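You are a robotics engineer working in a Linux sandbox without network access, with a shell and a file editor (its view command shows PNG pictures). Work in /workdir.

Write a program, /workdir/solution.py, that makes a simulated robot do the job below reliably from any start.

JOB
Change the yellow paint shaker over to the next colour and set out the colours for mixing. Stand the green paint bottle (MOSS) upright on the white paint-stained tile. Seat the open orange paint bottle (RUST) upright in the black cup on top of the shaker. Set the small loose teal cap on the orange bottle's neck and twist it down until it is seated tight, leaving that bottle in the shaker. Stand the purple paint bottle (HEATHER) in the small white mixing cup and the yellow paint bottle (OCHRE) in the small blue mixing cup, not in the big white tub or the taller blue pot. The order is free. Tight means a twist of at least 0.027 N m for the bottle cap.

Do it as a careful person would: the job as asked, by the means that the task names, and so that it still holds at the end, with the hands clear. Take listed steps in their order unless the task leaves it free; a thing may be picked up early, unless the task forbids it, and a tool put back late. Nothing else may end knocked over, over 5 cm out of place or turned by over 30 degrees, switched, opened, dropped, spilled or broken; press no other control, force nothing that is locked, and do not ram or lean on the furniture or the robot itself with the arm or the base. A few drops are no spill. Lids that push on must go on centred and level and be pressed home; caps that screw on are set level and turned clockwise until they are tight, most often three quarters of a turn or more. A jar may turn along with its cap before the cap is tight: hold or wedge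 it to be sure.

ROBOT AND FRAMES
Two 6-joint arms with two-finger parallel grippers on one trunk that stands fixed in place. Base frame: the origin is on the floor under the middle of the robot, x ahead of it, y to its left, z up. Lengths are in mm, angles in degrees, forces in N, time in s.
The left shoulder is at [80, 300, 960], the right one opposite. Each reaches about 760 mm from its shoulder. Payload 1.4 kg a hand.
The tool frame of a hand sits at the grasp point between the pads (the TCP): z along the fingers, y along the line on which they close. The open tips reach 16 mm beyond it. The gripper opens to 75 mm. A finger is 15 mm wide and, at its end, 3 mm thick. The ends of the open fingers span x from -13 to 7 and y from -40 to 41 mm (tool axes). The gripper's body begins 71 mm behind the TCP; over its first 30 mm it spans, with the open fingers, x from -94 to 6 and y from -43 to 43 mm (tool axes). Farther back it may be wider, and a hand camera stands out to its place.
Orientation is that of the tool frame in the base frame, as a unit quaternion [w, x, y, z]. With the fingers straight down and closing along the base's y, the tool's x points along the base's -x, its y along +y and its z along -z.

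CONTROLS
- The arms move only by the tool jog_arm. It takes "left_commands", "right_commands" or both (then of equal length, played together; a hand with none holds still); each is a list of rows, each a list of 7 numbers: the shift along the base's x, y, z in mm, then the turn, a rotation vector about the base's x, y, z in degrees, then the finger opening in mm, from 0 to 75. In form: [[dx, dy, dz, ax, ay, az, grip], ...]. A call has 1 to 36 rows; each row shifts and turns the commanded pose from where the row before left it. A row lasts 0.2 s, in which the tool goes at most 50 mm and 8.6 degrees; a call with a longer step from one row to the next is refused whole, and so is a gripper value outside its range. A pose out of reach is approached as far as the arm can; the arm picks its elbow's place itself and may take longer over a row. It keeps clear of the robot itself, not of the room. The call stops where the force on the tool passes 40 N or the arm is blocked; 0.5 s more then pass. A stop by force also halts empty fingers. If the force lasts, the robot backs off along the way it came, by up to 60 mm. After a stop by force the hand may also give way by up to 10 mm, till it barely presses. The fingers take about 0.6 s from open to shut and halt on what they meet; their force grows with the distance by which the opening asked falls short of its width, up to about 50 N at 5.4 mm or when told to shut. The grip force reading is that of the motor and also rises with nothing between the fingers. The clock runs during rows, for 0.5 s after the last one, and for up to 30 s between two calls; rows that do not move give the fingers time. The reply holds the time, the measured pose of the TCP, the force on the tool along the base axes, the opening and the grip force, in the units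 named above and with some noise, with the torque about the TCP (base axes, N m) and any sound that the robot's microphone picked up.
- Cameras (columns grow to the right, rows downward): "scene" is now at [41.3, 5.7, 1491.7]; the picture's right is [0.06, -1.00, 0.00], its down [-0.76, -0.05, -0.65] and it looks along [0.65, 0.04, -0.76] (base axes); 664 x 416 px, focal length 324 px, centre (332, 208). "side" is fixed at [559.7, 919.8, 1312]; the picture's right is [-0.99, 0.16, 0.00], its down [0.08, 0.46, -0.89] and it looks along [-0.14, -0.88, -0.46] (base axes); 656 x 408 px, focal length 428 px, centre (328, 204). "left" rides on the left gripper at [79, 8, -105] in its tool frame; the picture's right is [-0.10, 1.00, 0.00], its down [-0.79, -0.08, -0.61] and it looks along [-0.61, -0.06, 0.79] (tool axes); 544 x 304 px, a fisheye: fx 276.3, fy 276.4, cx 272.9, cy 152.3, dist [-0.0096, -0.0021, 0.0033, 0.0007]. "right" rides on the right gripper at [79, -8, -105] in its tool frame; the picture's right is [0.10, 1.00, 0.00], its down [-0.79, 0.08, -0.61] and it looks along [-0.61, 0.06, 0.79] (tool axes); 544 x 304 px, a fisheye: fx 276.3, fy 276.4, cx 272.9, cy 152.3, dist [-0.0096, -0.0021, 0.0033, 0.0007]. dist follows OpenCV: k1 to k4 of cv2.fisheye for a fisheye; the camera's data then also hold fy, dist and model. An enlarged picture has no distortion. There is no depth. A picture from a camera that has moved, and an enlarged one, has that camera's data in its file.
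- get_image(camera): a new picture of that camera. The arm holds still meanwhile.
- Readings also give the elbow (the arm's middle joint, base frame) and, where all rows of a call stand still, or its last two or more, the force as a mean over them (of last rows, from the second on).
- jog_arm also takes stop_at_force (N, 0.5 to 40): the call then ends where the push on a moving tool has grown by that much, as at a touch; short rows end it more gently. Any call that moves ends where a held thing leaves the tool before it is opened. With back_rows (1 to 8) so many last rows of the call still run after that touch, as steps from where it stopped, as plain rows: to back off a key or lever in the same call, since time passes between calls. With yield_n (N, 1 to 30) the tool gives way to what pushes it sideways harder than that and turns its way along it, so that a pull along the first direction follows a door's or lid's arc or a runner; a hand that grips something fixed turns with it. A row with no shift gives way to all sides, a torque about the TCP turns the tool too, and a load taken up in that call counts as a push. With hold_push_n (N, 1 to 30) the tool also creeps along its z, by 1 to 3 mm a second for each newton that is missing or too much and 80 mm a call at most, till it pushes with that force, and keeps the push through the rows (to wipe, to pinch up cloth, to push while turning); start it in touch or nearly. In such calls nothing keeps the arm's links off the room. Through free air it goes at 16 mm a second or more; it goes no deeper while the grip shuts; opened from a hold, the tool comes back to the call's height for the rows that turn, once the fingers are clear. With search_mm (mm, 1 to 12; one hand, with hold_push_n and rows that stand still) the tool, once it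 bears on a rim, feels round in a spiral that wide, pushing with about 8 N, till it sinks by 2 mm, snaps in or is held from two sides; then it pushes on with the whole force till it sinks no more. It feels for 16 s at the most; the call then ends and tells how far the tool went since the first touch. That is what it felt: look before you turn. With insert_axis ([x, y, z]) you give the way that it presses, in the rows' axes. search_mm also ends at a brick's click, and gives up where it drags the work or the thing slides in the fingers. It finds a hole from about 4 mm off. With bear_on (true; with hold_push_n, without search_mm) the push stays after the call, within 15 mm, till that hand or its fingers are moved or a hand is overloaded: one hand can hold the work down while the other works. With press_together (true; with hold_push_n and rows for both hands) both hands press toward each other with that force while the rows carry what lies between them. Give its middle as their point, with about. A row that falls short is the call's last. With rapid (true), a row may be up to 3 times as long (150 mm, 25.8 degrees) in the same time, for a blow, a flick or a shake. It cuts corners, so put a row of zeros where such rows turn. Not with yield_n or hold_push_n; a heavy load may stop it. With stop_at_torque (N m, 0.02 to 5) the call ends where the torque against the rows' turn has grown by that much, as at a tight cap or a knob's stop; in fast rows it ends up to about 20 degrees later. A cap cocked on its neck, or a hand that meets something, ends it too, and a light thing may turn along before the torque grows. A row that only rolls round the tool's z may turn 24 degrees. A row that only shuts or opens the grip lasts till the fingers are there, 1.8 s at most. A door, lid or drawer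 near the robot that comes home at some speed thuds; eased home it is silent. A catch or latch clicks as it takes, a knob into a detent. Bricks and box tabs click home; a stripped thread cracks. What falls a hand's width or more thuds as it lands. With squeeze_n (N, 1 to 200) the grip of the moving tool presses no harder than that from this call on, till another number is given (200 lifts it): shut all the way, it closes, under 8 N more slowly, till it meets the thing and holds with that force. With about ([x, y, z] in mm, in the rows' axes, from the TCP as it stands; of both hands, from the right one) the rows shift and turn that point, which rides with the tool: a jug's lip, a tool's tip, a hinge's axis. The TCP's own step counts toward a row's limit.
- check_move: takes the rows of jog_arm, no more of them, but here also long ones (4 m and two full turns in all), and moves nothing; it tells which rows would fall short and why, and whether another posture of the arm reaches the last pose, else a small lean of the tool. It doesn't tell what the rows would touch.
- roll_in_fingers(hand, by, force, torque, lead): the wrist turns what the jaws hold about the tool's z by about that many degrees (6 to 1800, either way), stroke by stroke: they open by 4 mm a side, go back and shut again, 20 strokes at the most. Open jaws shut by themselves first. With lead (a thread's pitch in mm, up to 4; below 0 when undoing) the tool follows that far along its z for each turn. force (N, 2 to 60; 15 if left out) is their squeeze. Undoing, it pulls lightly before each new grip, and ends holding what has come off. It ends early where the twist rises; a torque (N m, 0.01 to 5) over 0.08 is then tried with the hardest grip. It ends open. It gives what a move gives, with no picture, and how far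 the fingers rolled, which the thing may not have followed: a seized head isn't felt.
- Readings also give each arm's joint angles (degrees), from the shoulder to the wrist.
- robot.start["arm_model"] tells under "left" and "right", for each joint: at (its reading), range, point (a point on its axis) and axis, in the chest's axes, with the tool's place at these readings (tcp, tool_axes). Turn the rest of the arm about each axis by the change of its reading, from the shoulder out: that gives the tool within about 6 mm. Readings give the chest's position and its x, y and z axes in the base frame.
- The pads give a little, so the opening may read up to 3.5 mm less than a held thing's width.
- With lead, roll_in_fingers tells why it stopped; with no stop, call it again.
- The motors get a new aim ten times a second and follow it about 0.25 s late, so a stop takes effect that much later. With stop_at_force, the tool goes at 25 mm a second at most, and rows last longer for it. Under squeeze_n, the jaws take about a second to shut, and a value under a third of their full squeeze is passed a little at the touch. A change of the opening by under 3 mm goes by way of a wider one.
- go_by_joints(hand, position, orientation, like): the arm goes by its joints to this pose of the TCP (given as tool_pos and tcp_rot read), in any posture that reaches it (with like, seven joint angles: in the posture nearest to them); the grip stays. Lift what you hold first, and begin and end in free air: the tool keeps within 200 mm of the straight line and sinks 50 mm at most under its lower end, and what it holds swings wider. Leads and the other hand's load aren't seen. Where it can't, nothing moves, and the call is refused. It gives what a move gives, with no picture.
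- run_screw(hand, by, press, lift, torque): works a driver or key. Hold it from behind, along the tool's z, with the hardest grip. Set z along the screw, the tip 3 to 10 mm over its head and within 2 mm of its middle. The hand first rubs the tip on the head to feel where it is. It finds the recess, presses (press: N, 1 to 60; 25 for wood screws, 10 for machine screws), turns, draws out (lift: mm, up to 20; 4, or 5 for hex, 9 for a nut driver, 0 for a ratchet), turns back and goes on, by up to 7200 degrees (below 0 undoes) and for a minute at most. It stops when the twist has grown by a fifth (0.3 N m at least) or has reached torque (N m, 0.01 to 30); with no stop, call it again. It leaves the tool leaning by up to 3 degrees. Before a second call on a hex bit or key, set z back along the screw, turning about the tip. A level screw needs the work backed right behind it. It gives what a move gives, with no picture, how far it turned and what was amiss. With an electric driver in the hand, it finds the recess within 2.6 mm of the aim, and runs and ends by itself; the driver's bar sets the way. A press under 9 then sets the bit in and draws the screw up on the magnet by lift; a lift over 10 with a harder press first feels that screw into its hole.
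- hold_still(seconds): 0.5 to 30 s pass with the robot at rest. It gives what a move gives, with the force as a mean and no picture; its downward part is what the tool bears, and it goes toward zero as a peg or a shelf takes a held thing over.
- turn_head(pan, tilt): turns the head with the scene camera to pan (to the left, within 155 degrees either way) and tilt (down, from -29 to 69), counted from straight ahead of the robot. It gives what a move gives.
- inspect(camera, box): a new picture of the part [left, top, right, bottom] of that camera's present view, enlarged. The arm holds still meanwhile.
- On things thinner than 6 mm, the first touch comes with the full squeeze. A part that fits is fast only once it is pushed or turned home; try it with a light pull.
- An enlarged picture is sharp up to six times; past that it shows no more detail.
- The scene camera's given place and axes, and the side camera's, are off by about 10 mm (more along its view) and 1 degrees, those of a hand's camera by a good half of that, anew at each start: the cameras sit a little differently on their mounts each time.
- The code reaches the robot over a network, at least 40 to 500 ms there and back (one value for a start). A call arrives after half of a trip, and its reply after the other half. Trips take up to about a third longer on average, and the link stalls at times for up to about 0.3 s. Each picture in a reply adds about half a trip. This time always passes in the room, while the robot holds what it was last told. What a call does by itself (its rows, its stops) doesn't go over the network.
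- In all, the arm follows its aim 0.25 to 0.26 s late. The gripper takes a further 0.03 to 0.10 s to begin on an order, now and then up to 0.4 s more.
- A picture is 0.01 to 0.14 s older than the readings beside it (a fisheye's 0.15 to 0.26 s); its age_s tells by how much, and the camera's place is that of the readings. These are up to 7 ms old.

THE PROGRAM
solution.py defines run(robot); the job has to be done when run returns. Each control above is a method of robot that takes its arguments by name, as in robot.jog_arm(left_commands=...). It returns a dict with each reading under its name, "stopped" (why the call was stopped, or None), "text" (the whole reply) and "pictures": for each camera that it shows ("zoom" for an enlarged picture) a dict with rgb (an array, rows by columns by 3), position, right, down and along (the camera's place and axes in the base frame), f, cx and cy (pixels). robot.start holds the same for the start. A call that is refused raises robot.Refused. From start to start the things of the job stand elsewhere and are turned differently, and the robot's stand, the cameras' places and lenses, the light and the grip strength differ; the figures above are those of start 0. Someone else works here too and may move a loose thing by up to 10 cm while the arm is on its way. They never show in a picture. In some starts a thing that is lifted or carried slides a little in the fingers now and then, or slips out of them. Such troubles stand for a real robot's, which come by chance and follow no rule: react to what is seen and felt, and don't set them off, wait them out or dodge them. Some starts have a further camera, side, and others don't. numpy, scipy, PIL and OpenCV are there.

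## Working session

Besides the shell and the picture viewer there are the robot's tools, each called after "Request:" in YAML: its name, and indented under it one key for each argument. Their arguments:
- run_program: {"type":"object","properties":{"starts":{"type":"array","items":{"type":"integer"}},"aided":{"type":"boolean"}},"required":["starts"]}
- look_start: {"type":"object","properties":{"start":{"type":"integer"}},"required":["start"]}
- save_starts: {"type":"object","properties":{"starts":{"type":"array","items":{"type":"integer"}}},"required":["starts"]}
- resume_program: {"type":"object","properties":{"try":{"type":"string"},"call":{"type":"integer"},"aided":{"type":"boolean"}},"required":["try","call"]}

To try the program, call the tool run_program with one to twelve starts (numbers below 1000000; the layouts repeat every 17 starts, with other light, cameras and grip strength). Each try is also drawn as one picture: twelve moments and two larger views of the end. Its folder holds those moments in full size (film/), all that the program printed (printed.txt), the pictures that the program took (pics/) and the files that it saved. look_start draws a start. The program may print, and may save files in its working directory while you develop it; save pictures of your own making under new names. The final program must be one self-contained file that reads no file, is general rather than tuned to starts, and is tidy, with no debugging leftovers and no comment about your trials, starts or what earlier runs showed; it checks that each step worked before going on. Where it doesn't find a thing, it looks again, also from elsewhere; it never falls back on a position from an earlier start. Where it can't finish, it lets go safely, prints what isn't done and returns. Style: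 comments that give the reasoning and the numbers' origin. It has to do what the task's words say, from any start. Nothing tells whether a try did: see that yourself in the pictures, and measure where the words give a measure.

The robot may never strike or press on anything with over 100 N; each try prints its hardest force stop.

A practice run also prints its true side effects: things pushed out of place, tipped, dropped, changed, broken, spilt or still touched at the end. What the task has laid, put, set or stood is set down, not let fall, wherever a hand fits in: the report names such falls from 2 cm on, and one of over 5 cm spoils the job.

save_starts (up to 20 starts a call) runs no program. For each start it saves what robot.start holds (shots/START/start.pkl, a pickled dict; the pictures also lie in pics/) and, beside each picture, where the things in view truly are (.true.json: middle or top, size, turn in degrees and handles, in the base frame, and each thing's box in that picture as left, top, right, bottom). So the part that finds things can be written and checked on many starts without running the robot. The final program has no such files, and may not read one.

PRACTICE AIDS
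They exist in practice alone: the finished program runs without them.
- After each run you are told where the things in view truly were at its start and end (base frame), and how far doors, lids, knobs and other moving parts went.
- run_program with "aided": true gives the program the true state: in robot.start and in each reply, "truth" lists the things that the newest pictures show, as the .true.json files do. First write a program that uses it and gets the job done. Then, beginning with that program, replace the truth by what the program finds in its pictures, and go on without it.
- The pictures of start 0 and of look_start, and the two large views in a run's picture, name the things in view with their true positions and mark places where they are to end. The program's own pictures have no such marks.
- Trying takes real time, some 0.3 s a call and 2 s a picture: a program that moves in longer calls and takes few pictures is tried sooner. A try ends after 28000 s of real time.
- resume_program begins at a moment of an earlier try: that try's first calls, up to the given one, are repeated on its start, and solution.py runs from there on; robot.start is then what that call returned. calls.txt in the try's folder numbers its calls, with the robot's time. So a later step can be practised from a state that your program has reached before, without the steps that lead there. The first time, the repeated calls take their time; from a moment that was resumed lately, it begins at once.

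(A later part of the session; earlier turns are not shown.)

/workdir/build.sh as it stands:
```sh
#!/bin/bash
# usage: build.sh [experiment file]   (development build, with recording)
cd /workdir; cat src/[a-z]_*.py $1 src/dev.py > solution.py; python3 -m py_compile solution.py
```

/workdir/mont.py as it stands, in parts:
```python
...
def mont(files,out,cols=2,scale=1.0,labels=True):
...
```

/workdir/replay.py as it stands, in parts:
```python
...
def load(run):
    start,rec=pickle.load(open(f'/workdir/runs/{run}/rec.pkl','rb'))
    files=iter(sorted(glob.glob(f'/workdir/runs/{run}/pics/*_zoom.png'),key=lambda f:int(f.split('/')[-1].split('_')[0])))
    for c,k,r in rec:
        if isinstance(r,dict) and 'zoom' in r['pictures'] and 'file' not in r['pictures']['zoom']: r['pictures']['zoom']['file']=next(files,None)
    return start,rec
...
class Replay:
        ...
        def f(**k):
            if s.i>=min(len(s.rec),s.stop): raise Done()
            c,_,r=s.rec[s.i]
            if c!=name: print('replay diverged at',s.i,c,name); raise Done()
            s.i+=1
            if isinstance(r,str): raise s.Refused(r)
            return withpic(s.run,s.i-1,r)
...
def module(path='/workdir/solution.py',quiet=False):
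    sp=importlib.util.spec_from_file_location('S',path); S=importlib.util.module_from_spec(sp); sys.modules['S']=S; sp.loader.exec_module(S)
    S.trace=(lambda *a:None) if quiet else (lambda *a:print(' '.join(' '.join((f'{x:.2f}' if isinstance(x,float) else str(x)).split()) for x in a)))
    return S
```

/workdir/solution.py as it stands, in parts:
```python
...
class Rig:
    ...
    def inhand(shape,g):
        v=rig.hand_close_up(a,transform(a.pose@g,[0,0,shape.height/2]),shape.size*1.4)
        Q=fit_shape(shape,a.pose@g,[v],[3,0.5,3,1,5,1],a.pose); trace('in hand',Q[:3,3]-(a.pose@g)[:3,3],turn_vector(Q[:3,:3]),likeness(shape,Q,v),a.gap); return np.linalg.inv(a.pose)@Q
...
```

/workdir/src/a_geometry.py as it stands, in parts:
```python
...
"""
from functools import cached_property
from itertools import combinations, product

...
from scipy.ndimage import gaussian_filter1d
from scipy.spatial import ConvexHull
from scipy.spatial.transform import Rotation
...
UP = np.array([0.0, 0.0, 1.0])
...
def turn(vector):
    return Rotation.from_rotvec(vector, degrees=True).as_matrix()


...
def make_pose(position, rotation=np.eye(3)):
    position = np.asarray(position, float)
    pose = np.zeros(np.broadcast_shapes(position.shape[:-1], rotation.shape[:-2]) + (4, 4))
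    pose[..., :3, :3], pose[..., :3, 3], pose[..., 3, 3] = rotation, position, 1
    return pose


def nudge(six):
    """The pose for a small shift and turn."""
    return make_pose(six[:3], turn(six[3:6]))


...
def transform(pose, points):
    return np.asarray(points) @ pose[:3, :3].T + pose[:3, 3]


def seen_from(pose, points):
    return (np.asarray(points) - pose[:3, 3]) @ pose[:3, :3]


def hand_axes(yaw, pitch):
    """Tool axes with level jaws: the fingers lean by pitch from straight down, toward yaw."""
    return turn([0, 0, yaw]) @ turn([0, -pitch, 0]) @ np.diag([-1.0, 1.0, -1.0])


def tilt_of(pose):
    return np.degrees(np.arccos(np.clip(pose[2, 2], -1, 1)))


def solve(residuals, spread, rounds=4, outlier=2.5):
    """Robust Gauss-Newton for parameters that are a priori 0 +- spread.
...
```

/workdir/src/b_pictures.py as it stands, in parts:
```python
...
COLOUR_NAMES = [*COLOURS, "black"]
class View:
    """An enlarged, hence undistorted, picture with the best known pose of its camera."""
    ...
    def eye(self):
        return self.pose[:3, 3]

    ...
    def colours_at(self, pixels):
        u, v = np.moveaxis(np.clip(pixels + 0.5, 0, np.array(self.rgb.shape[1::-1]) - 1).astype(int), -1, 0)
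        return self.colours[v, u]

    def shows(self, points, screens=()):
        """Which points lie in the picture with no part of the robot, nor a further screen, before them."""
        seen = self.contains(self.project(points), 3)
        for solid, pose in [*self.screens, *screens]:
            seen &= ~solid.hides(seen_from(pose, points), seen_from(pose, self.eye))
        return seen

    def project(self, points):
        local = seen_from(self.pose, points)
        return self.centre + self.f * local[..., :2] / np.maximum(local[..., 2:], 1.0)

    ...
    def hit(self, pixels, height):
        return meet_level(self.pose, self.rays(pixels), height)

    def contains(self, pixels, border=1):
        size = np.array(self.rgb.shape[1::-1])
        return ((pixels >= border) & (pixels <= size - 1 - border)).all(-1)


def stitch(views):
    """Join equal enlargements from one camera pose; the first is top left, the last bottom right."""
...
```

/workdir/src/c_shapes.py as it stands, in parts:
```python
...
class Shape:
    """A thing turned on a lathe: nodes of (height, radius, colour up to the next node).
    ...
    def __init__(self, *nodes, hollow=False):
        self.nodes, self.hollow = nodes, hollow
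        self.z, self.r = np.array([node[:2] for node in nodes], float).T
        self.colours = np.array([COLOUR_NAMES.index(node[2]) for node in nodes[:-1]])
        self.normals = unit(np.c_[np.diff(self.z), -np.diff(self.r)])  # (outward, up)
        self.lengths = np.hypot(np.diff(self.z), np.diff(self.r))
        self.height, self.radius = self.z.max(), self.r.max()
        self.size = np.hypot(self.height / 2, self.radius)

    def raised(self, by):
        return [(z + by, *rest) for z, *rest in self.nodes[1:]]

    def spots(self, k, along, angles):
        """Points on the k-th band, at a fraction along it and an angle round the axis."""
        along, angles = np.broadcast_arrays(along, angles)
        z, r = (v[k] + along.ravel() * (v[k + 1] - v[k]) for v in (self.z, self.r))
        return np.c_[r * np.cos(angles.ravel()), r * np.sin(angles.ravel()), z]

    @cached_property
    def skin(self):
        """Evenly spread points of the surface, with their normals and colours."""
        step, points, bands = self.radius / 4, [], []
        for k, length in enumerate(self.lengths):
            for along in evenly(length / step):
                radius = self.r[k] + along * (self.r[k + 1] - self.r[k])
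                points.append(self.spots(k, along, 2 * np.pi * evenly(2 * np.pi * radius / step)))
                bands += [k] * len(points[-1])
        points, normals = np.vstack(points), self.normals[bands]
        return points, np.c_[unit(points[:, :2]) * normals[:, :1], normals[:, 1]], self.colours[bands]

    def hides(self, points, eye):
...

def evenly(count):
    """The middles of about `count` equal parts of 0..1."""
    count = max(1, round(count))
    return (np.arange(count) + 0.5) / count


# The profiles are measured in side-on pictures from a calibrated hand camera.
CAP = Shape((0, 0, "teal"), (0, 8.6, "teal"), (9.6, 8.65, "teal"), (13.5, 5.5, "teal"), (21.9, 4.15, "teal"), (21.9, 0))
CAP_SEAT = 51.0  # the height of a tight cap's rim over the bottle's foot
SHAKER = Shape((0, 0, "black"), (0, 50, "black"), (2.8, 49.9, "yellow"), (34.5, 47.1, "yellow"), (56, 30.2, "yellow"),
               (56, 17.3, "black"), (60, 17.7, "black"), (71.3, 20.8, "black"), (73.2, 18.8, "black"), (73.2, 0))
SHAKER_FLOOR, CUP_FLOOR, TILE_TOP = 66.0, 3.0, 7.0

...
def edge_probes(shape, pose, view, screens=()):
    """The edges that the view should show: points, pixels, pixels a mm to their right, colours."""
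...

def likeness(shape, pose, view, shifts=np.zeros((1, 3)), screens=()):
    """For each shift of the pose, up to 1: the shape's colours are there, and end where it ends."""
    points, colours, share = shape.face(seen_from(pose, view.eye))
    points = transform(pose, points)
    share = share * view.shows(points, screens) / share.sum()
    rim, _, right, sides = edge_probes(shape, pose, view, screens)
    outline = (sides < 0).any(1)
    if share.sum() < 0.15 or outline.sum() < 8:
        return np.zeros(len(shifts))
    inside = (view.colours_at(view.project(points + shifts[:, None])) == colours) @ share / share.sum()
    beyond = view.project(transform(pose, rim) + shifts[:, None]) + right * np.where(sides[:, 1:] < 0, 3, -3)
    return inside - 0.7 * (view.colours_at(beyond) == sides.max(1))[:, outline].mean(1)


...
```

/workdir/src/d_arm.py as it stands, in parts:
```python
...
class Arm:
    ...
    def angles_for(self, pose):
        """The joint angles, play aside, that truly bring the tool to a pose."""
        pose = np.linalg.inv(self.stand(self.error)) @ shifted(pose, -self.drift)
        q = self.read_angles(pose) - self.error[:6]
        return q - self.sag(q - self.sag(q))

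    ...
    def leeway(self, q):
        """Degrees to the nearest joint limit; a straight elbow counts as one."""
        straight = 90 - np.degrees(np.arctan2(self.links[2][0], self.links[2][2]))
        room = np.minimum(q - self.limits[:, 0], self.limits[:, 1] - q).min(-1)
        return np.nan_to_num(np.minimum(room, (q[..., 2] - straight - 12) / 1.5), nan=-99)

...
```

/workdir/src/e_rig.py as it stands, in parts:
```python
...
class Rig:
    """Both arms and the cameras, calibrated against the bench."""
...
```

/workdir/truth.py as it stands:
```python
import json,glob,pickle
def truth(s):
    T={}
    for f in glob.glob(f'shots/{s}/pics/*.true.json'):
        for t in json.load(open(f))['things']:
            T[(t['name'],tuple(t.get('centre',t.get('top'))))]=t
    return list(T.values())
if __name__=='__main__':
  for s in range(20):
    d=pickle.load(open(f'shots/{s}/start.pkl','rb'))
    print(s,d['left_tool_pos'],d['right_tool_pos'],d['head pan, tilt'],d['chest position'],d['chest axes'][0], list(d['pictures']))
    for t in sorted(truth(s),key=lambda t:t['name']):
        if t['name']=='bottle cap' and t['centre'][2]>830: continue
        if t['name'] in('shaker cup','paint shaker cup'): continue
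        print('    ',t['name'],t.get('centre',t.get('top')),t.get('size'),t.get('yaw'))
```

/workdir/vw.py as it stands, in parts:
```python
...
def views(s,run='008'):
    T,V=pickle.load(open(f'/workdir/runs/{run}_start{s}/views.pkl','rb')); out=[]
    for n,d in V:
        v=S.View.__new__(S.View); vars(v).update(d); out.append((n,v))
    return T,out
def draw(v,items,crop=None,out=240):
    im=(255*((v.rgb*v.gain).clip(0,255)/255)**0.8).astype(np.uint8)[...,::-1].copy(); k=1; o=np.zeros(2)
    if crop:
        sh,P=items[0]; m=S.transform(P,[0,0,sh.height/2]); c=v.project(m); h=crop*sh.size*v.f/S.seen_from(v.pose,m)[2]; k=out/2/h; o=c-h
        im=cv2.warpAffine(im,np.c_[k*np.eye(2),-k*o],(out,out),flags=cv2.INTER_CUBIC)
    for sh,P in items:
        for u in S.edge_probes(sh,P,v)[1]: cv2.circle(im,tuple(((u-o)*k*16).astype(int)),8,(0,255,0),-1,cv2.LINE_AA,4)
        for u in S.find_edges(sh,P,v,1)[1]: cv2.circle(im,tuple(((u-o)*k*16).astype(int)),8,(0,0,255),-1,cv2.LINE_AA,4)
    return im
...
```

```bash
cd /workdir; python3 - <<'EOF'
import vw,cv2,mont,numpy as np
S=vw.S; ims=[]
pal=np.array([(128,128,0),(255,120,0),(0,200,0),(0,120,255),(200,0,150),(0,255,255),(255,255,255),(90,130,170),(180,100,255),(0,0,0)],np.uint8)
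for s in (2,15):
    T,V=vw.views(s); v=V[0][1]; print(V[0][0],v.rgb.shape,[n for n,_ in V])
    ims+= [(v.rgb*v.gain).clip(0,255).astype(np.uint8)[...,::-1],pal[v.colours]]
mont.mont(ims,'v/a.png',2,0.42)
EOF
```

```text
survey (416, 664, 3) ['survey', 'survey', 'survey', 'survey', 'survey', 'survey', 'survey', 'survey', 'green', 'purple', 'yellow', 'orange', 'white', 'blue', 'tile', 'cap', 'tile', 'tile', 'orange', 'orange', 'cap', 'cap', 'green', 'green', 'green', 'green', 'green', 'green', 'purple', 'purple', 'white', 'white', 'yellow', 'yellow', 'blue', 'blue']
survey (416, 664, 3) ['survey', 'survey', 'survey', 'survey', 'survey', 'survey', 'survey', 'survey', 'green', 'purple', 'yellow', 'orange', 'white', 'blue', 'tile', 'cap', 'tile', 'tile', 'orange', 'orange', 'cap', 'cap', 'green', 'green', 'green', 'green', 'green', 'green', 'purple', 'purple', 'white', 'white', 'yellow', 'yellow', 'blue', 'blue']
```

View /workdir/v/a.png

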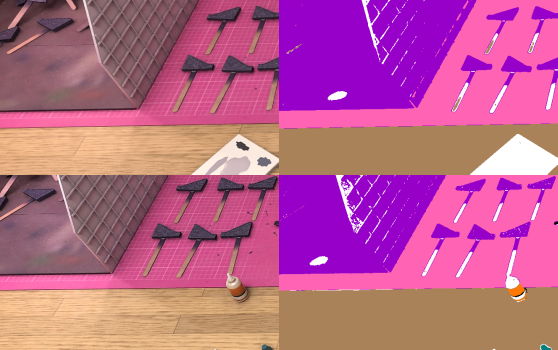

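```bash
cd /workdir; cat >> vw.py <<'EOF'
pal=np.array([(128,128,0),(255,120,0),(0,200,0),(0,120,255),(200,0,150),(0,255,255),(255,255,255),(90,130,170),(180,100,255),(0,0,0)],np.uint8)
def survey(s):
    T,V=views(s); v=S.stitch([v for n,v in V if n=='survey']); vars(v).pop('tones',0); vars(v).pop('colours',0); v.screens=[]; return T,v
EOF
python3 - <<'EOF'
import vw,cv2,mont,numpy as np
S=vw.S; ims=[]
for s in (2,15):
    T,v=vw.survey(s); print(v.rgb.shape)
    ims+= [(v.rgb*v.gain).clip(0,255).astype(np.uint8)[...,::-1],vw.pal[v.colours]]
mont.mont(ims,'v/a.png',1,0.55)
EOF
```

```text
(724, 2160, 3)
(664, 1976, 3)
```

View /workdir/v/a.png

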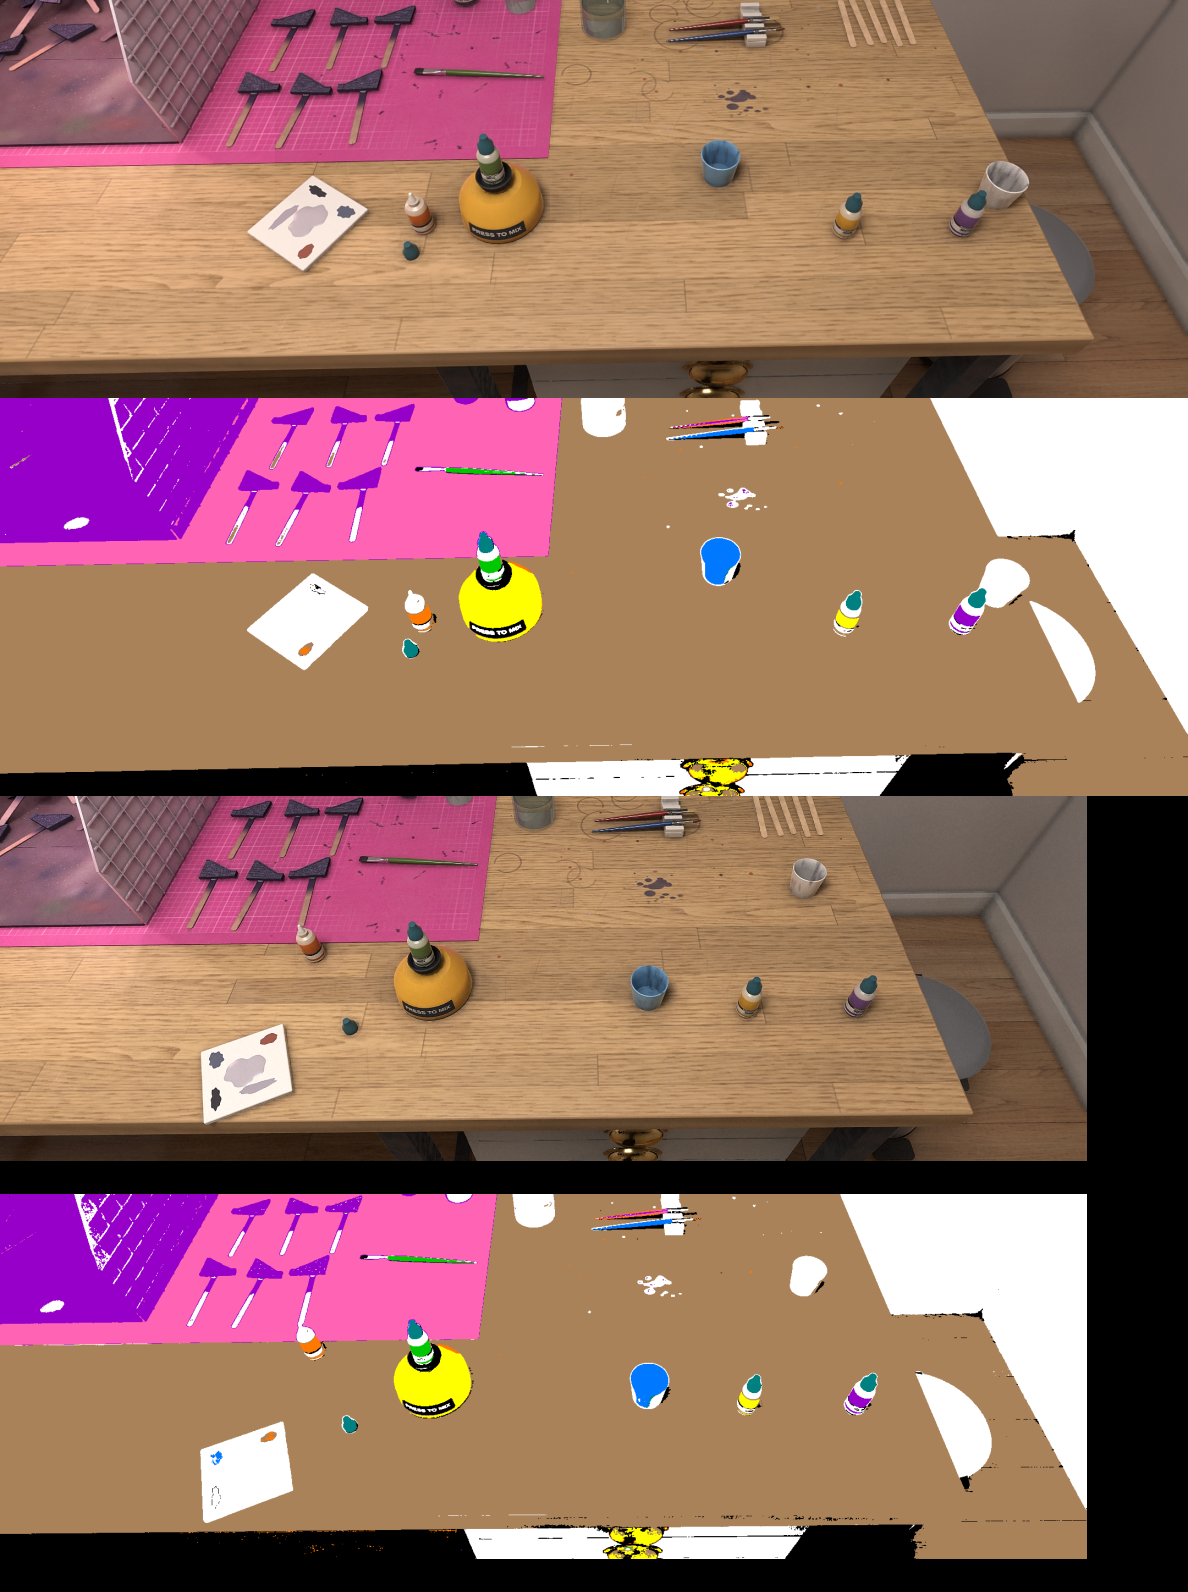

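```bash
cd /workdir; cat > /tmp/t.py <<'EOF'
import sys; sys.path.insert(0,'/workdir')
import replay,vw,mont,numpy as np,os,pickle
os.chdir('/tmp'); ims=[]; keep=[]
for run,stop in (('011_start0',133),('010_start0',143)):
    S=replay.module(f'/workdir/runs/{run}/solution.py',quiet=True); vw.S=S; f=S.fit_shape
    def g(shape,pose,views,spread,frame=None,**k):
        Q=f(shape,pose,views,spread,frame,**k)
        if frame is not None:
            v=views[0]; keep.append((shape.nodes,pose,frame,{k:x for k,x in vars(v).items() if k!='screens'},[p for _,p in v.screens]))
            if shape is S.CAP or run[2]=='1': ims.extend([vw.draw(v,[(shape,pose)],1.3,300),vw.draw(v,[(shape,Q)],1.3,300)])
        return Q
    S.fit_shape=g
    try: S.run(replay.Replay(run,stop))
    except replay.Done: pass
mont.mont(ims,'/workdir/v/a.png',4); pickle.dump(keep,open('/workdir/inhand.pkl','wb'))
EOF
python3 /tmp/t.py
```

```text
(no output)
```

View /workdir/v/a.png

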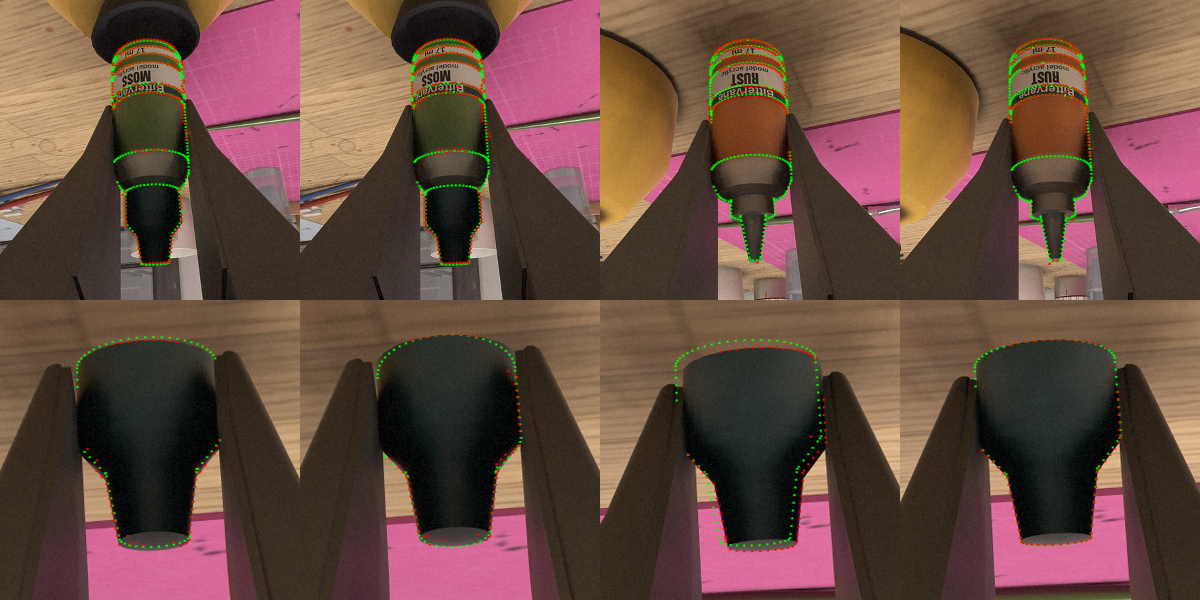

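```bash
cd /workdir; python3 - <<'EOF'
import truth,mont,glob
for s in range(17):
    T=truth.truth(s); print(s,[(t['name'][:9],[int(c) for c in t['centre'][:2]],int(t['foot_top_z'][0])) for t in sorted(T,key=lambda t:t['name']) if t['name'] in('palette tile','mixing cup','paint shaker') or (t['name']=='paint bottle' and t['centre'][1]>0 and t['centre'][2]<850)])
mont.mont(['start0/pics/000_side.png',sorted(glob.glob('shots/1*/pics/000_side.png'))[1]],'v/a.png',2)
EOF
```

```text
0 [('mixing cu', [633, -426], 800), ('mixing cu', [648, -121], 800), ('paint bot', [512, 240], 800), ('paint sha', [520, 150], 800), ('palette t', [538, 426], 800)]
1 [('mixing cu', [563, -339], 800), ('mixing cu', [517, -118], 800), ('paint bot', [539, 321], 800), ('palette t', [436, 447], 800)]
2 [('mixing cu', [525, -458], 800), ('mixing cu', [567, -119], 800), ('paint bot', [497, 242], 800), ('paint sha', [520, 150], 800), ('palette t', [506, 383], 800)]
3 [('mixing cu', [581, -397], 800), ('mixing cu', [720, -229], 800), ('paint bot', [555, 286], 800), ('paint sha', [520, 150], 800), ('palette t', [479, 389], 800)]
4 [('mixing cu', [596, -343], 800), ('mixing cu', [471, -88], 800), ('paint bot', [552, 292], 800), ('paint sha', [520, 200], 800), ('palette t', [506, 527], 800)]
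5 [('mixing cu', [701, -294], 800), ('mixing cu', [607, -288], 800), ('paint bot', [582, 313], 800), ('paint sha', [520, 200], 800), ('palette t', [531, 476], 800)]
6 [('mixing cu', [642, -384], 800), ('mixing cu', [594, -219], 800), ('paint bot', [519, 243], 800), ('paint sha', [520, 150], 800), ('palette t', [408, 390], 800)]
7 [('mixing cu', [634, -442], 800), ('mixing cu', [571, -101], 800), ('paint bot', [575, 322], 800), ('paint sha', [520, 150], 800), ('palette t', [535, 407], 800)]
8 [('mixing cu', [566, -353], 800), ('mixing cu', [516, -194], 800), ('paint bot', [449, 292], 800), ('paint sha', [520, 150], 800), ('palette t', [438, 414], 800)]
9 [('mixing cu', [471, -272], 800), ('mixing cu', [586, -45], 800), ('paint bot', [545, 284], 800), ('paint sha', [520, 200], 800), ('palette t', [477, 501], 800)]
10 [('mixing cu', [572, -365], 800), ('mixing cu', [628, -267], 800), ('paint bot', [552, 249], 800), ('paint sha', [520, 150], 800), ('palette t', [492, 457], 800)]
11 [('mixing cu', [491, -278], 800), ('mixing cu', [689, -130], 800), ('paint bot', [514, 319], 800), ('paint sha', [520, 200], 800), ('palette t', [483, 455], 800)]
12 [('mixing cu', [673, -385], 800), ('mixing cu', [663, -184], 800), ('paint bot', [511, 282], 800), ('paint sha', [520, 200], 800), ('palette t', [501, 427], 800)]
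13 [('mixing cu', [630, -341], 800), ('mixing cu', [557, -265], 800), ('paint bot', [528, 284], 800), ('paint sha', [520, 150], 800), ('palette t', [460, 437], 800)]
14 [('mixing cu', [591, -466], 800), ('mixing cu', [564, -138], 800), ('paint bot', [569, 254], 800), ('paint sha', [520, 150], 800), ('palette t', [517, 366], 800)]
15 [('mixing cu', [641, -333], 800), ('mixing cu', [451, -84], 800), ('paint bot', [527, 376], 800), ('paint sha', [470, 200], 800), ('palette t', [351, 414], 800)]
16 [('mixing cu', [503, -343], 800), ('mixing cu', [587, -293], 800), ('paint bot', [526, 318], 800), ('paint sha', [470, 200], 800), ('palette t', [421, 466], 800)]
```

View /workdir/v/a.png

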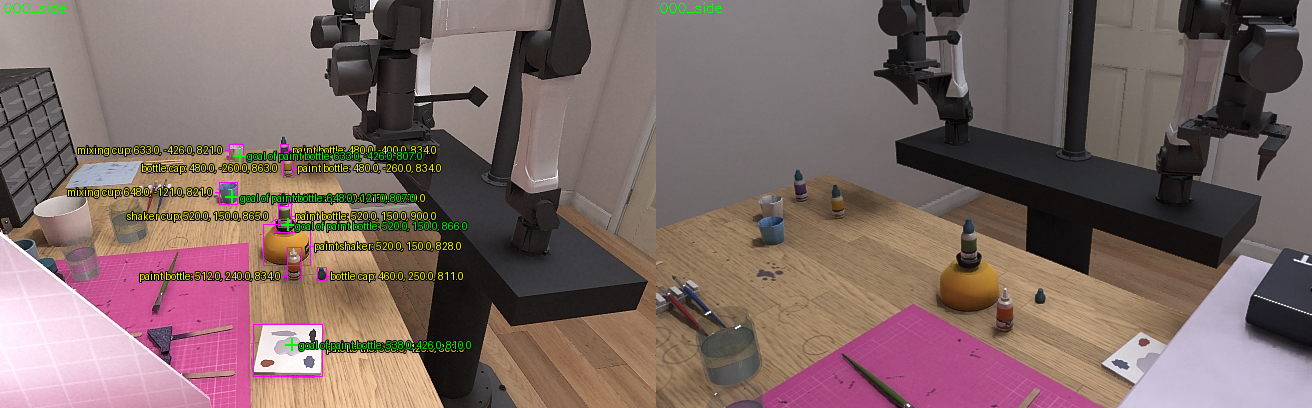

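```bash
cd /workdir; python3 - <<'EOF'
import replay,pickle,numpy as np,types
S=replay.module(quiet=True)
st=pickle.load(open('shots/0/start.pkl','rb')); v=S.View(st['pictures']['side'],'side')
for z in (880,895,910): print(z,v.hit(np.array([[531,250],[519,290],[647,280],[441,129]]),z).round().tolist())
for z in (820,835,850): print(z,v.hit(np.array([[512,325]]),z).round())
rig=S.Rig(types.SimpleNamespace(start=st)); a=rig.left; print(a.shoulder,np.round(a.links),a.limits.tolist())
for z in (15,40,70,100,130,160,200):
    print(z,[ (lambda ok:(int(ok.min()),int(ok.max())) if len(ok) else None)(np.array([p for p in range(-60,100,2) if a.leeway(a.angles_for(S.make_pose([x,300,800+z],S.hand_axes(0,p))))>2])) for x in (300,350,400,450,500,550,600,650,700,750,800)])
EOF
```

```text
880 [[91.0, 340.0, 880.0], [175.0, 441.0, 880.0], [-45.0, 451.0, 880.0], [-30.0, -363.0, 880.0]]
895 [[107.0, 360.0, 895.0], [188.0, 457.0, 895.0], [-24.0, 467.0, 895.0], [-10.0, -318.0, 895.0]]
910 [[123.0, 380.0, 910.0], [202.0, 474.0, 910.0], [-3.0, 484.0, 910.0], [11.0, -274.0, 910.0]]
820 [[181. 453. 820.]]
835 [[193. 468. 835.]]
850 [[204. 482. 850.]]
[ 60.  299.9 919.1] [[ 20.  -0.  41.]
 [  0.   0. 264.]
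 [245.  -0.  60.]
 [ -0.   0. -74.]
 [  0.   0.   0.]
 [ 44.  -0. 166.]] [[-148.0, 173.0], [-88.0, 118.0], [2.0, 175.0], [-88.0, 88.0], [2.0, 178.0], [-118.0, 118.0]]
15 [(-46, 46), (-36, 56), (-26, 68), (-18, 72), (-8, 76), (4, 80), (16, 86), (28, 92), (38, 98), (52, 98), (70, 98)]
40 [(-42, 48), (-32, 58), (-24, 72), (-16, 76), (-6, 80), (6, 84), (16, 88), (28, 94), (40, 98), (52, 98), (70, 98)]
70 [(-36, 54), (-28, 62), (-20, 76), (-12, 80), (-4, 82), (8, 86), (18, 90), (30, 96), (42, 98), (54, 98), (70, 98)]
100 [(-30, 62), (-24, 68), (-16, 80), (-8, 84), (0, 86), (10, 90), (22, 94), (32, 98), (44, 98), (56, 98), (72, 98)]
130 [(-24, 70), (-18, 72), (-12, 84), (-4, 88), (2, 90), (12, 94), (24, 96), (34, 98), (46, 98), (58, 98), (74, 98)]
160 [(-16, 76), (-12, 80), (-6, 88), (0, 92), (6, 94), (16, 96), (26, 98), (38, 98), (48, 98), (60, 98), (76, 98)]
200 [(-6, 88), (-4, 88), (2, 96), (6, 98), (12, 98), (22, 98), (32, 98), (42, 98), (52, 98), (64, 98), (78, 98)]
```

```bash
cd /workdir; mkdir -p old/src_before_job; cp src/*.py old/src_before_job/; python3 - <<'EOF'
s=open('src/a_geometry.py').read()
s=s.replace("from functools import cached_property\n","from copy import copy\nfrom functools import cached_property\n")
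s=s.replace("from scipy.spatial import ConvexHull","from scipy.spatial import ConvexHull, KDTree")
s=s.replace('''def tilt_of(pose):
    return np.degrees(np.arccos(np.clip(pose[2, 2], -1, 1)))
''','''def tilt_of(pose, axis=UP):
    return np.degrees(np.arccos(np.clip(pose[:3, 2] @ axis, -1, 1)))


def grid(xs, ys, zs=(0,)):
    return np.array(np.meshgrid(xs, ys, zs, indexing="ij"), float).reshape(3, -1).T


def around(reach, step):
    """Level shifts of up to `reach` to all sides."""
    steps = np.arange(-reach, reach + 0.1, step)
    return grid(steps, steps)
''')
open('src/a_geometry.py','w').write(s)

s=open('src/c_shapes.py').read()
s=s.replace('''    @cached_property
    def skin(self):
        """Evenly spread points of the surface, with their normals and colours."""
        step, points, bands = self.radius / 4, [], []
''','''    def sample(self, step):
        """Evenly spread points of the surface, with their normals and colours."""
        points, bands = [], []
''')
s=s.replace('''        self.size = np.hypot(self.height / 2, self.radius)
''','''        self.size = np.hypot(self.height / 2, self.radius)
        self.skin, self.cloud = self.sample(self.radius / 4), self.sample(4.0)[0]
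''')
s=s.replace('''def evenly(count):''','''class Tile:
    """The square tile; it answers the same questions as a Shape."""

    height, radius, size = 7.0, 50.0, 71.0
    cloud = around(radius, 5) + height * UP

    def hides(self, points, eye):
        return np.zeros(len(points), bool)

    def face(self, eye):
        points = self.cloud[np.abs(self.cloud[:, :2]).max(1) == 45]  # the stains lie farther in
        return points, np.full(len(points), COLOUR_NAMES.index("white")), np.ones(len(points))

    def edges(self, eye):
        points, directions = [], []
        for outward in np.array([[1, 0, 0], [0, 1, 0], [-1, 0, 0], [0, -1, 0]]):
            middle = self.radius * outward + self.height * UP * (eye @ outward < self.radius)
            directions += [np.cross(UP, outward)] * 19
            points += [middle + along * directions[-1] for along in np.linspace(-45, 45, 19)]
        return np.array(points), np.array(directions), np.tile([COLOUR_NAMES.index("white"), -1], (len(points), 1))


def evenly(count):''')
s=s.replace('''CAP = Shape((0, 0, "teal"), (0, 8.6, "teal"), (9.6, 8.65, "teal"), (13.5, 5.5, "teal"), (21.9, 4.15, "teal"), (21.9, 0))''',
'''CAP = Shape((0, 0, "teal"), (0, 8.6, "teal"), (9.6, 8.65, "teal"), (13.5, 5.5, "teal"), (21.9, 4.15, "teal"),
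            (21.9, 0))''')
s=s.replace("SHAKER_FLOOR, CUP_FLOOR, TILE_TOP = 66.0, 3.0, 7.0","SHAKER_FLOOR, CUP_FLOOR = 66.0, 3.0")
s=s[:s.index("def likeness(")]+'''def share_in_sight(shape, pose, view, screens=()):
    points, _, share = shape.face(seen_from(pose, view.eye))
    return share @ view.shows(transform(pose, points), screens) / share.sum()


def likeness(shape, pose, view, shifts=np.zeros((1, 3)), screens=()):
    """For each shift of the pose, up to 1: the shape's colours are there, and end where it ends."""
    points, colours, share = shape.face(seen_from(pose, view.eye))
    points = transform(pose, points)
    share = share * view.shows(points, screens) / share.sum()
    rim, _, right, sides = edge_probes(shape, pose, view, screens)
    outline = (sides < 0).any(1)
    if share.sum() < 0.15 or outline.sum() < 8:
        return np.zeros(len(shifts))
    inside = (view.colours_at(view.project(points + shifts[:, None])) == colours) @ share / share.sum()
    beyond = view.project(transform(pose, rim) + shifts[:, None]) + right * np.where(sides[:, 1:] < 0, 3, -3)
    return inside - 0.7 * (view.colours_at(beyond) == sides.max(1))[:, outline].mean(1)


def find_edges(shape, pose, view, reach, screens=(), by_colour=True):
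    """Seek each edge up to `reach` mm to its sides.

    Returns what edge_probes does, but for the colours: how far to the right the edge was found, or NaN.
    """
    points, pixels, right, sides = edge_probes(shape, pose, view, screens)
    if len(points) == 0:
        return points, pixels, right, np.zeros(0)
    step = np.clip(0.4 / np.linalg.norm(right, axis=1).mean(), 0.05, 0.3)
    aside = round(2.5 / step)  # gloss discolours the last millimetre or two before an outline
    across = np.arange(-round(reach / step) - aside, round(reach / step) + aside + 1) * step
    lines = (pixels[:, None] + right[:, None] * across[:, None]).astype(np.float32)
    rgb = np.exp(cv2.remap(view.tones, lines, None, cv2.INTER_LINEAR))
    strength = np.linalg.norm(gaussian_filter1d(rgb, 2, axis=1, order=1), axis=2)
    strength *= (strength >= np.roll(strength, 1, 1)) & (strength >= np.roll(strength, -1, 1))
    strength, colours = strength[:, aside:-aside], view.colours_at(lines)
    for side, sign in ((sides[:, :1], 1), (sides[:, 1:], -1)) if by_colour else ():
        count = np.cumsum(colours == side, axis=1)  # each colour must be on its own side
        excess = sign * (2 * count[:, aside:-aside] - count[:, :-2 * aside] - count[:, 2 * aside:]) / aside
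        strength *= np.where(side < 0, 1, np.clip(4 * excess - 0.6, 0, 1))
    return points, pixels, right, np.where(strength.max(1) > 0.8, across[aside + strength.argmax(1)], np.nan)


def agreement(shape, pose, views, screens=()):
    """The share of the shape's edges that the pictures show within 0.6 mm; by chance under a third."""
    misses = np.concatenate([find_edges(shape, pose, view, 2.0, screens, False)[3] for view in views])
    return (np.abs(misses) < 0.65).sum() / max(len(misses), 20)


def fit_shape(shape, pose, views, spread, frame=None, reaches=(5, 3, 1.5, 1), screens=()):
    """Move a pose until the shape's edges lie on those in the views.

    `spread` tells how far it may be off, as shifts and turns in the axes of `frame`. From afar
    the colours tell the edges apart; within 1 mm any edge will do, also one in deep shade.
    """
    frame = make_pose(transform(pose, UP * shape.height / 2)) if frame is None else frame
    free = np.flatnonzero(spread)
    local = np.linalg.inv(frame) @ pose

    def moved(x):
        return frame @ nudge(x @ np.eye(6)[free]) @ local

    def residuals(x):
        misses = np.concatenate([
            ((view.project(transform(moved(x), points)) - pixels) * right).sum(1) / (right ** 2).sum(1) - found
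            for view, (points, pixels, right, found) in zip(views, edges)])
        return misses[np.isfinite(misses)] / 0.2  # mm by which an edge and the profiles are uncertain

    for reach in reaches:
        edges = [find_edges(shape, pose, view, reach, screens, reach > 1) for view in views]
        if sum(np.isfinite(found).sum() for *_, found in edges) < 10:
            break
        pose = moved(solve(residuals, np.array(spread, float)[free], 6, 1.5 * reach)[0])
    return pose


def search(shape, colour, view, places, rotation, screens=()):
    """The best likeness of a shape of mainly this colour among many places, and its pose."""
    spine = np.linspace(0, shape.height, 6)[:, None] * rotation[:, 2]
    pixels = view.project(places[:, None] + spine)
    places = places[(view.contains(pixels) & (view.colours_at(pixels) == COLOUR_NAMES.index(colour))).any(1)]
    # Within a hand's width a shape looks much the same, so its outline is worked out once.
    plots = (places - places.min(0, initial=np.inf)) // max(80, 3 * shape.radius) @ [1, 100, 0]
    best = 0.0, None
    for plot in np.unique(plots):
        near = places[plots == plot]
        scores = likeness(shape, make_pose(near.mean(0), rotation), view, near - near.mean(0), screens)
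        if scores.max() > best[0]:
            best = scores.max(), make_pose(near[scores.argmax()], rotation)
    return best
'''
open('src/c_shapes.py','w').write(s)
EOF
echo "def run(robot): pass" > exp/none.py; ./build.sh exp/none.py; cat > t_agree.py <<'EOF'
import vw,numpy as np,time,cv2,copy
S=vw.S; from S import *
SH=vw.SH(); SH['tile']=(Tile(),'white')
for s in (0,2,6,9,12,15):
    T,sv=vw.survey(s); _,V=vw.views(s); P={}; out=[]
    G=grid(np.arange(260,900,4),np.arange(-600,680,4),[800])
    def find(n,v):
        sh,c=SH[n]; sc,p=max((search(sh,c,v,(G[::2] if n=='tile' else G)+[0,0,66*(n=='green')],turn([0,0,a])) for a in (range(0,90,9) if n=='tile' else [0])),key=lambda r:r[0])
        return p if p is None else fit_shape(sh,p,[v],[3,3,0,0,0,5*(n=='tile')])
    bl=copy(sv); bl.colours=sv.colours.astype(np.uint8)
    for n in ('shaker','tile','white','blue','green','purple','yellow','orange','cap'):
        t=time.time(); P[n]=find(n,bl if n=='cap' else sv); t=time.time()-t
        cv2.fillConvexPoly(bl.colours,cv2.convexHull(sv.project(transform(P[n],SH[n][0].cloud)).astype(np.int32)),7)
        if s==0: print(n,round(t,1),end='s ')
    print('\nstart',s)
    for n in P:
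        sh=SH[n][0]; scr=[(SH[m][0],P[m]) for m in P if m!=n]; f=find(n,bl) if n in('white','blue','tile','cap','purple') else None
        o=f"  {n:7s} {likeness(sh,P[n],sv,screens=scr)[0]:.2f}/{agreement(sh,P[n],[sv],scr):.2f}"+(f" false {likeness(sh,f,bl)[0]:.2f}/{agreement(sh,f,[bl]):.2f}" if f is not None else ' '*16)
        for m,v in V:
            if m==n and v.camera!='scene':
                v.screens=[]; sh_=share_in_sight(sh,P[n],v,scr)
                if sh_>0.3: Q=fit_shape(sh,P[n],[v],[3,3,0,0,0,0],screens=scr); o+=f" | {likeness(sh,Q,v,screens=scr)[0]:.2f}/{agreement(sh,Q,[v],scr):.2f} d{np.linalg.norm(Q[:3,3]-P[n][:3,3]):.1f}"
        if s in(2,9,15): print(o)
EOF
python3 t_agree.py
```

```text
shaker 0.1s tile 0.5s white 0.3s blue 0.1s green 0.1s purple 0.4s yellow 0.1s orange 0.2s cap 0.1s 
start 0

start 2
  shaker  0.73/0.67                
  tile    1.00/0.43 false 0.65/0.16 | 1.00/1.00 d1.0
  white   0.82/0.68 false 0.52/0.25 | 0.82/0.78 d0.3 | 0.97/0.95 d0.3
  blue    0.77/0.79 false 0.09/0.28 | 0.78/0.63 d0.3 | 0.95/0.88 d0.4
  green   0.90/0.72                 | 0.86/0.74 d0.3 | 0.87/0.88 d0.4 | 0.93/0.68 d0.2 | 0.95/0.71 d0.8 | 0.78/0.72 d2.0 | 0.81/0.84 d1.6
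  purple  0.90/0.58 false 0.28/0.34 | 0.94/0.76 d0.3 | 0.98/0.88 d0.5
  yellow  0.84/0.57                 | 0.88/0.80 d0.2 | 0.91/0.81 d0.4
  orange  0.83/0.54                
  cap     0.83/0.93 false 0.01/0.25

start 6

start 9
  shaker  0.78/0.60                
  tile    1.00/0.30 false 0.72/0.55 | 1.00/1.00 d1.1
  white   0.84/0.82 false 0.57/0.38 | 0.82/0.73 d0.3 | 0.81/0.74 d0.3
  blue    0.76/0.83 false 0.10/0.25 | 0.69/0.77 d0.3 | 0.80/0.77 d0.5
  green   0.87/0.76                 | 0.85/0.74 d0.0 | 0.87/0.85 d0.5 | 0.91/0.69 d0.5 | 0.88/0.81 d0.3 | 0.78/0.69 d0.3 | 0.77/0.84 d0.7
  purple  0.90/0.60 false 0.00/0.41 | 0.90/0.64 d0.1 | 0.94/0.83 d0.3
  yellow  0.83/0.62                 | 0.80/0.67 d0.1 | 0.90/0.80 d0.3
  orange  0.83/0.56                 | 0.84/0.70 d0.1
  cap     0.85/0.94                

start 12

start 15
  shaker  0.80/0.59                
  tile    1.00/0.87 false 0.65/0.46 | 1.00/0.92 d2.0
  white   0.00/0.65 false 0.83/0.32
  blue    0.77/0.78 false 0.11/0.34 | 0.70/0.77 d0.7 | 0.83/0.82 d0.5
  green   0.91/0.77                 | 0.86/0.74 d0.1 | 0.92/0.92 d0.2 | 0.93/0.71 d0.5 | 0.89/0.79 d0.5 | 0.82/0.67 d0.3 | 0.82/0.80 d1.2
  purple  0.91/0.64 false 0.31/0.36 | 0.91/0.70 d0.2 | 0.96/0.90 d0.1
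  yellow  0.85/0.61                 | 0.83/0.73 d0.2 | 0.90/0.85 d0.4
  orange  0.90/0.64                
  cap     0.86/0.94 false 0.01/0.36
```

```bash
cd /workdir; python3 - <<'EOF'
s=open('vw.py').read()
s=s.replace("for u in S.find_edges(sh,P,v,1)[1]:","_,px,rt,fd=S.find_edges(sh,P,v,2,(),False)\n        for u in (px+rt*fd[:,None])[np.isfinite(fd)]:")
open('vw.py','w').write(s)
import vw,numpy as np,mont
S=vw.S; from S import *
ims=[]
for s in (2,9,15):
    T,sv=vw.survey(s); G=grid(np.arange(260,900,4),np.arange(0,680,4),[800])
    sc,p=max((search(Tile(),'white',sv,G[::2],turn([0,0,a])) for a in range(0,90,9)),key=lambda r:r[0]); p=fit_shape(Tile(),p,[sv],[3,3,0,0,0,5]); ims.append(vw.draw(sv,[(Tile(),p)],1.15,400))
mont.mont(ims,'v/a.png',3)
EOF
```

```text
(no output)
```

View /workdir/v/a.png

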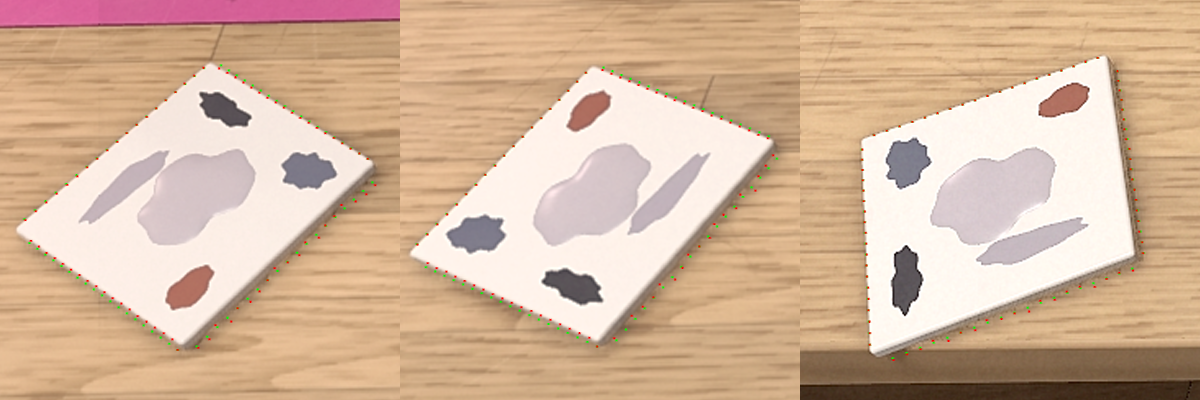

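```bash
cd /workdir; python3 - <<'EOF'
import vw,numpy as np,mont,cv2,copy
S=vw.S; from S import *
D=[]
for s in (0,2,6,9,12,15):
    T,sv=vw.survey(s); G=grid(np.arange(260,900,4),np.arange(0,680,4),[800])
    D.append((sv,max((search(Tile(),'white',sv,G[::2],turn([0,0,a])) for a in range(0,90,9)),key=lambda r:r[0])[1]))
for r in (50,49.5,49):
  for h in (7,6,5):
    t=Tile(); t.radius=r; t.height=h
    print(r,h,np.round([agreement(t,fit_shape(t,p,[sv],[3,3,0,0,0,5]),[sv]) for sv,p in D],2))
EOF
```

```text
50 7 [0.39 0.43 0.79 0.3  0.61 0.87]
50 6 [0.39 0.58 0.46 0.58 0.72 0.86]
50 5 [0.71 0.57 0.74 0.63 0.63 0.58]
49.5 7 [0.66 0.72 0.78 0.57 0.64 0.71]
49.5 6 [0.63 0.82 0.71 0.72 0.59 0.47]
49.5 5 [0.63 0.79 0.25 0.83 0.72 0.33]
49 7 [0.63 0.84 0.32 0.89 0.82 0.37]
49 6 [0.62 0.79 0.21 0.83 0.76 0.66]
49 5 [0.42 0.75 1.   0.75 0.75 0.75]
```

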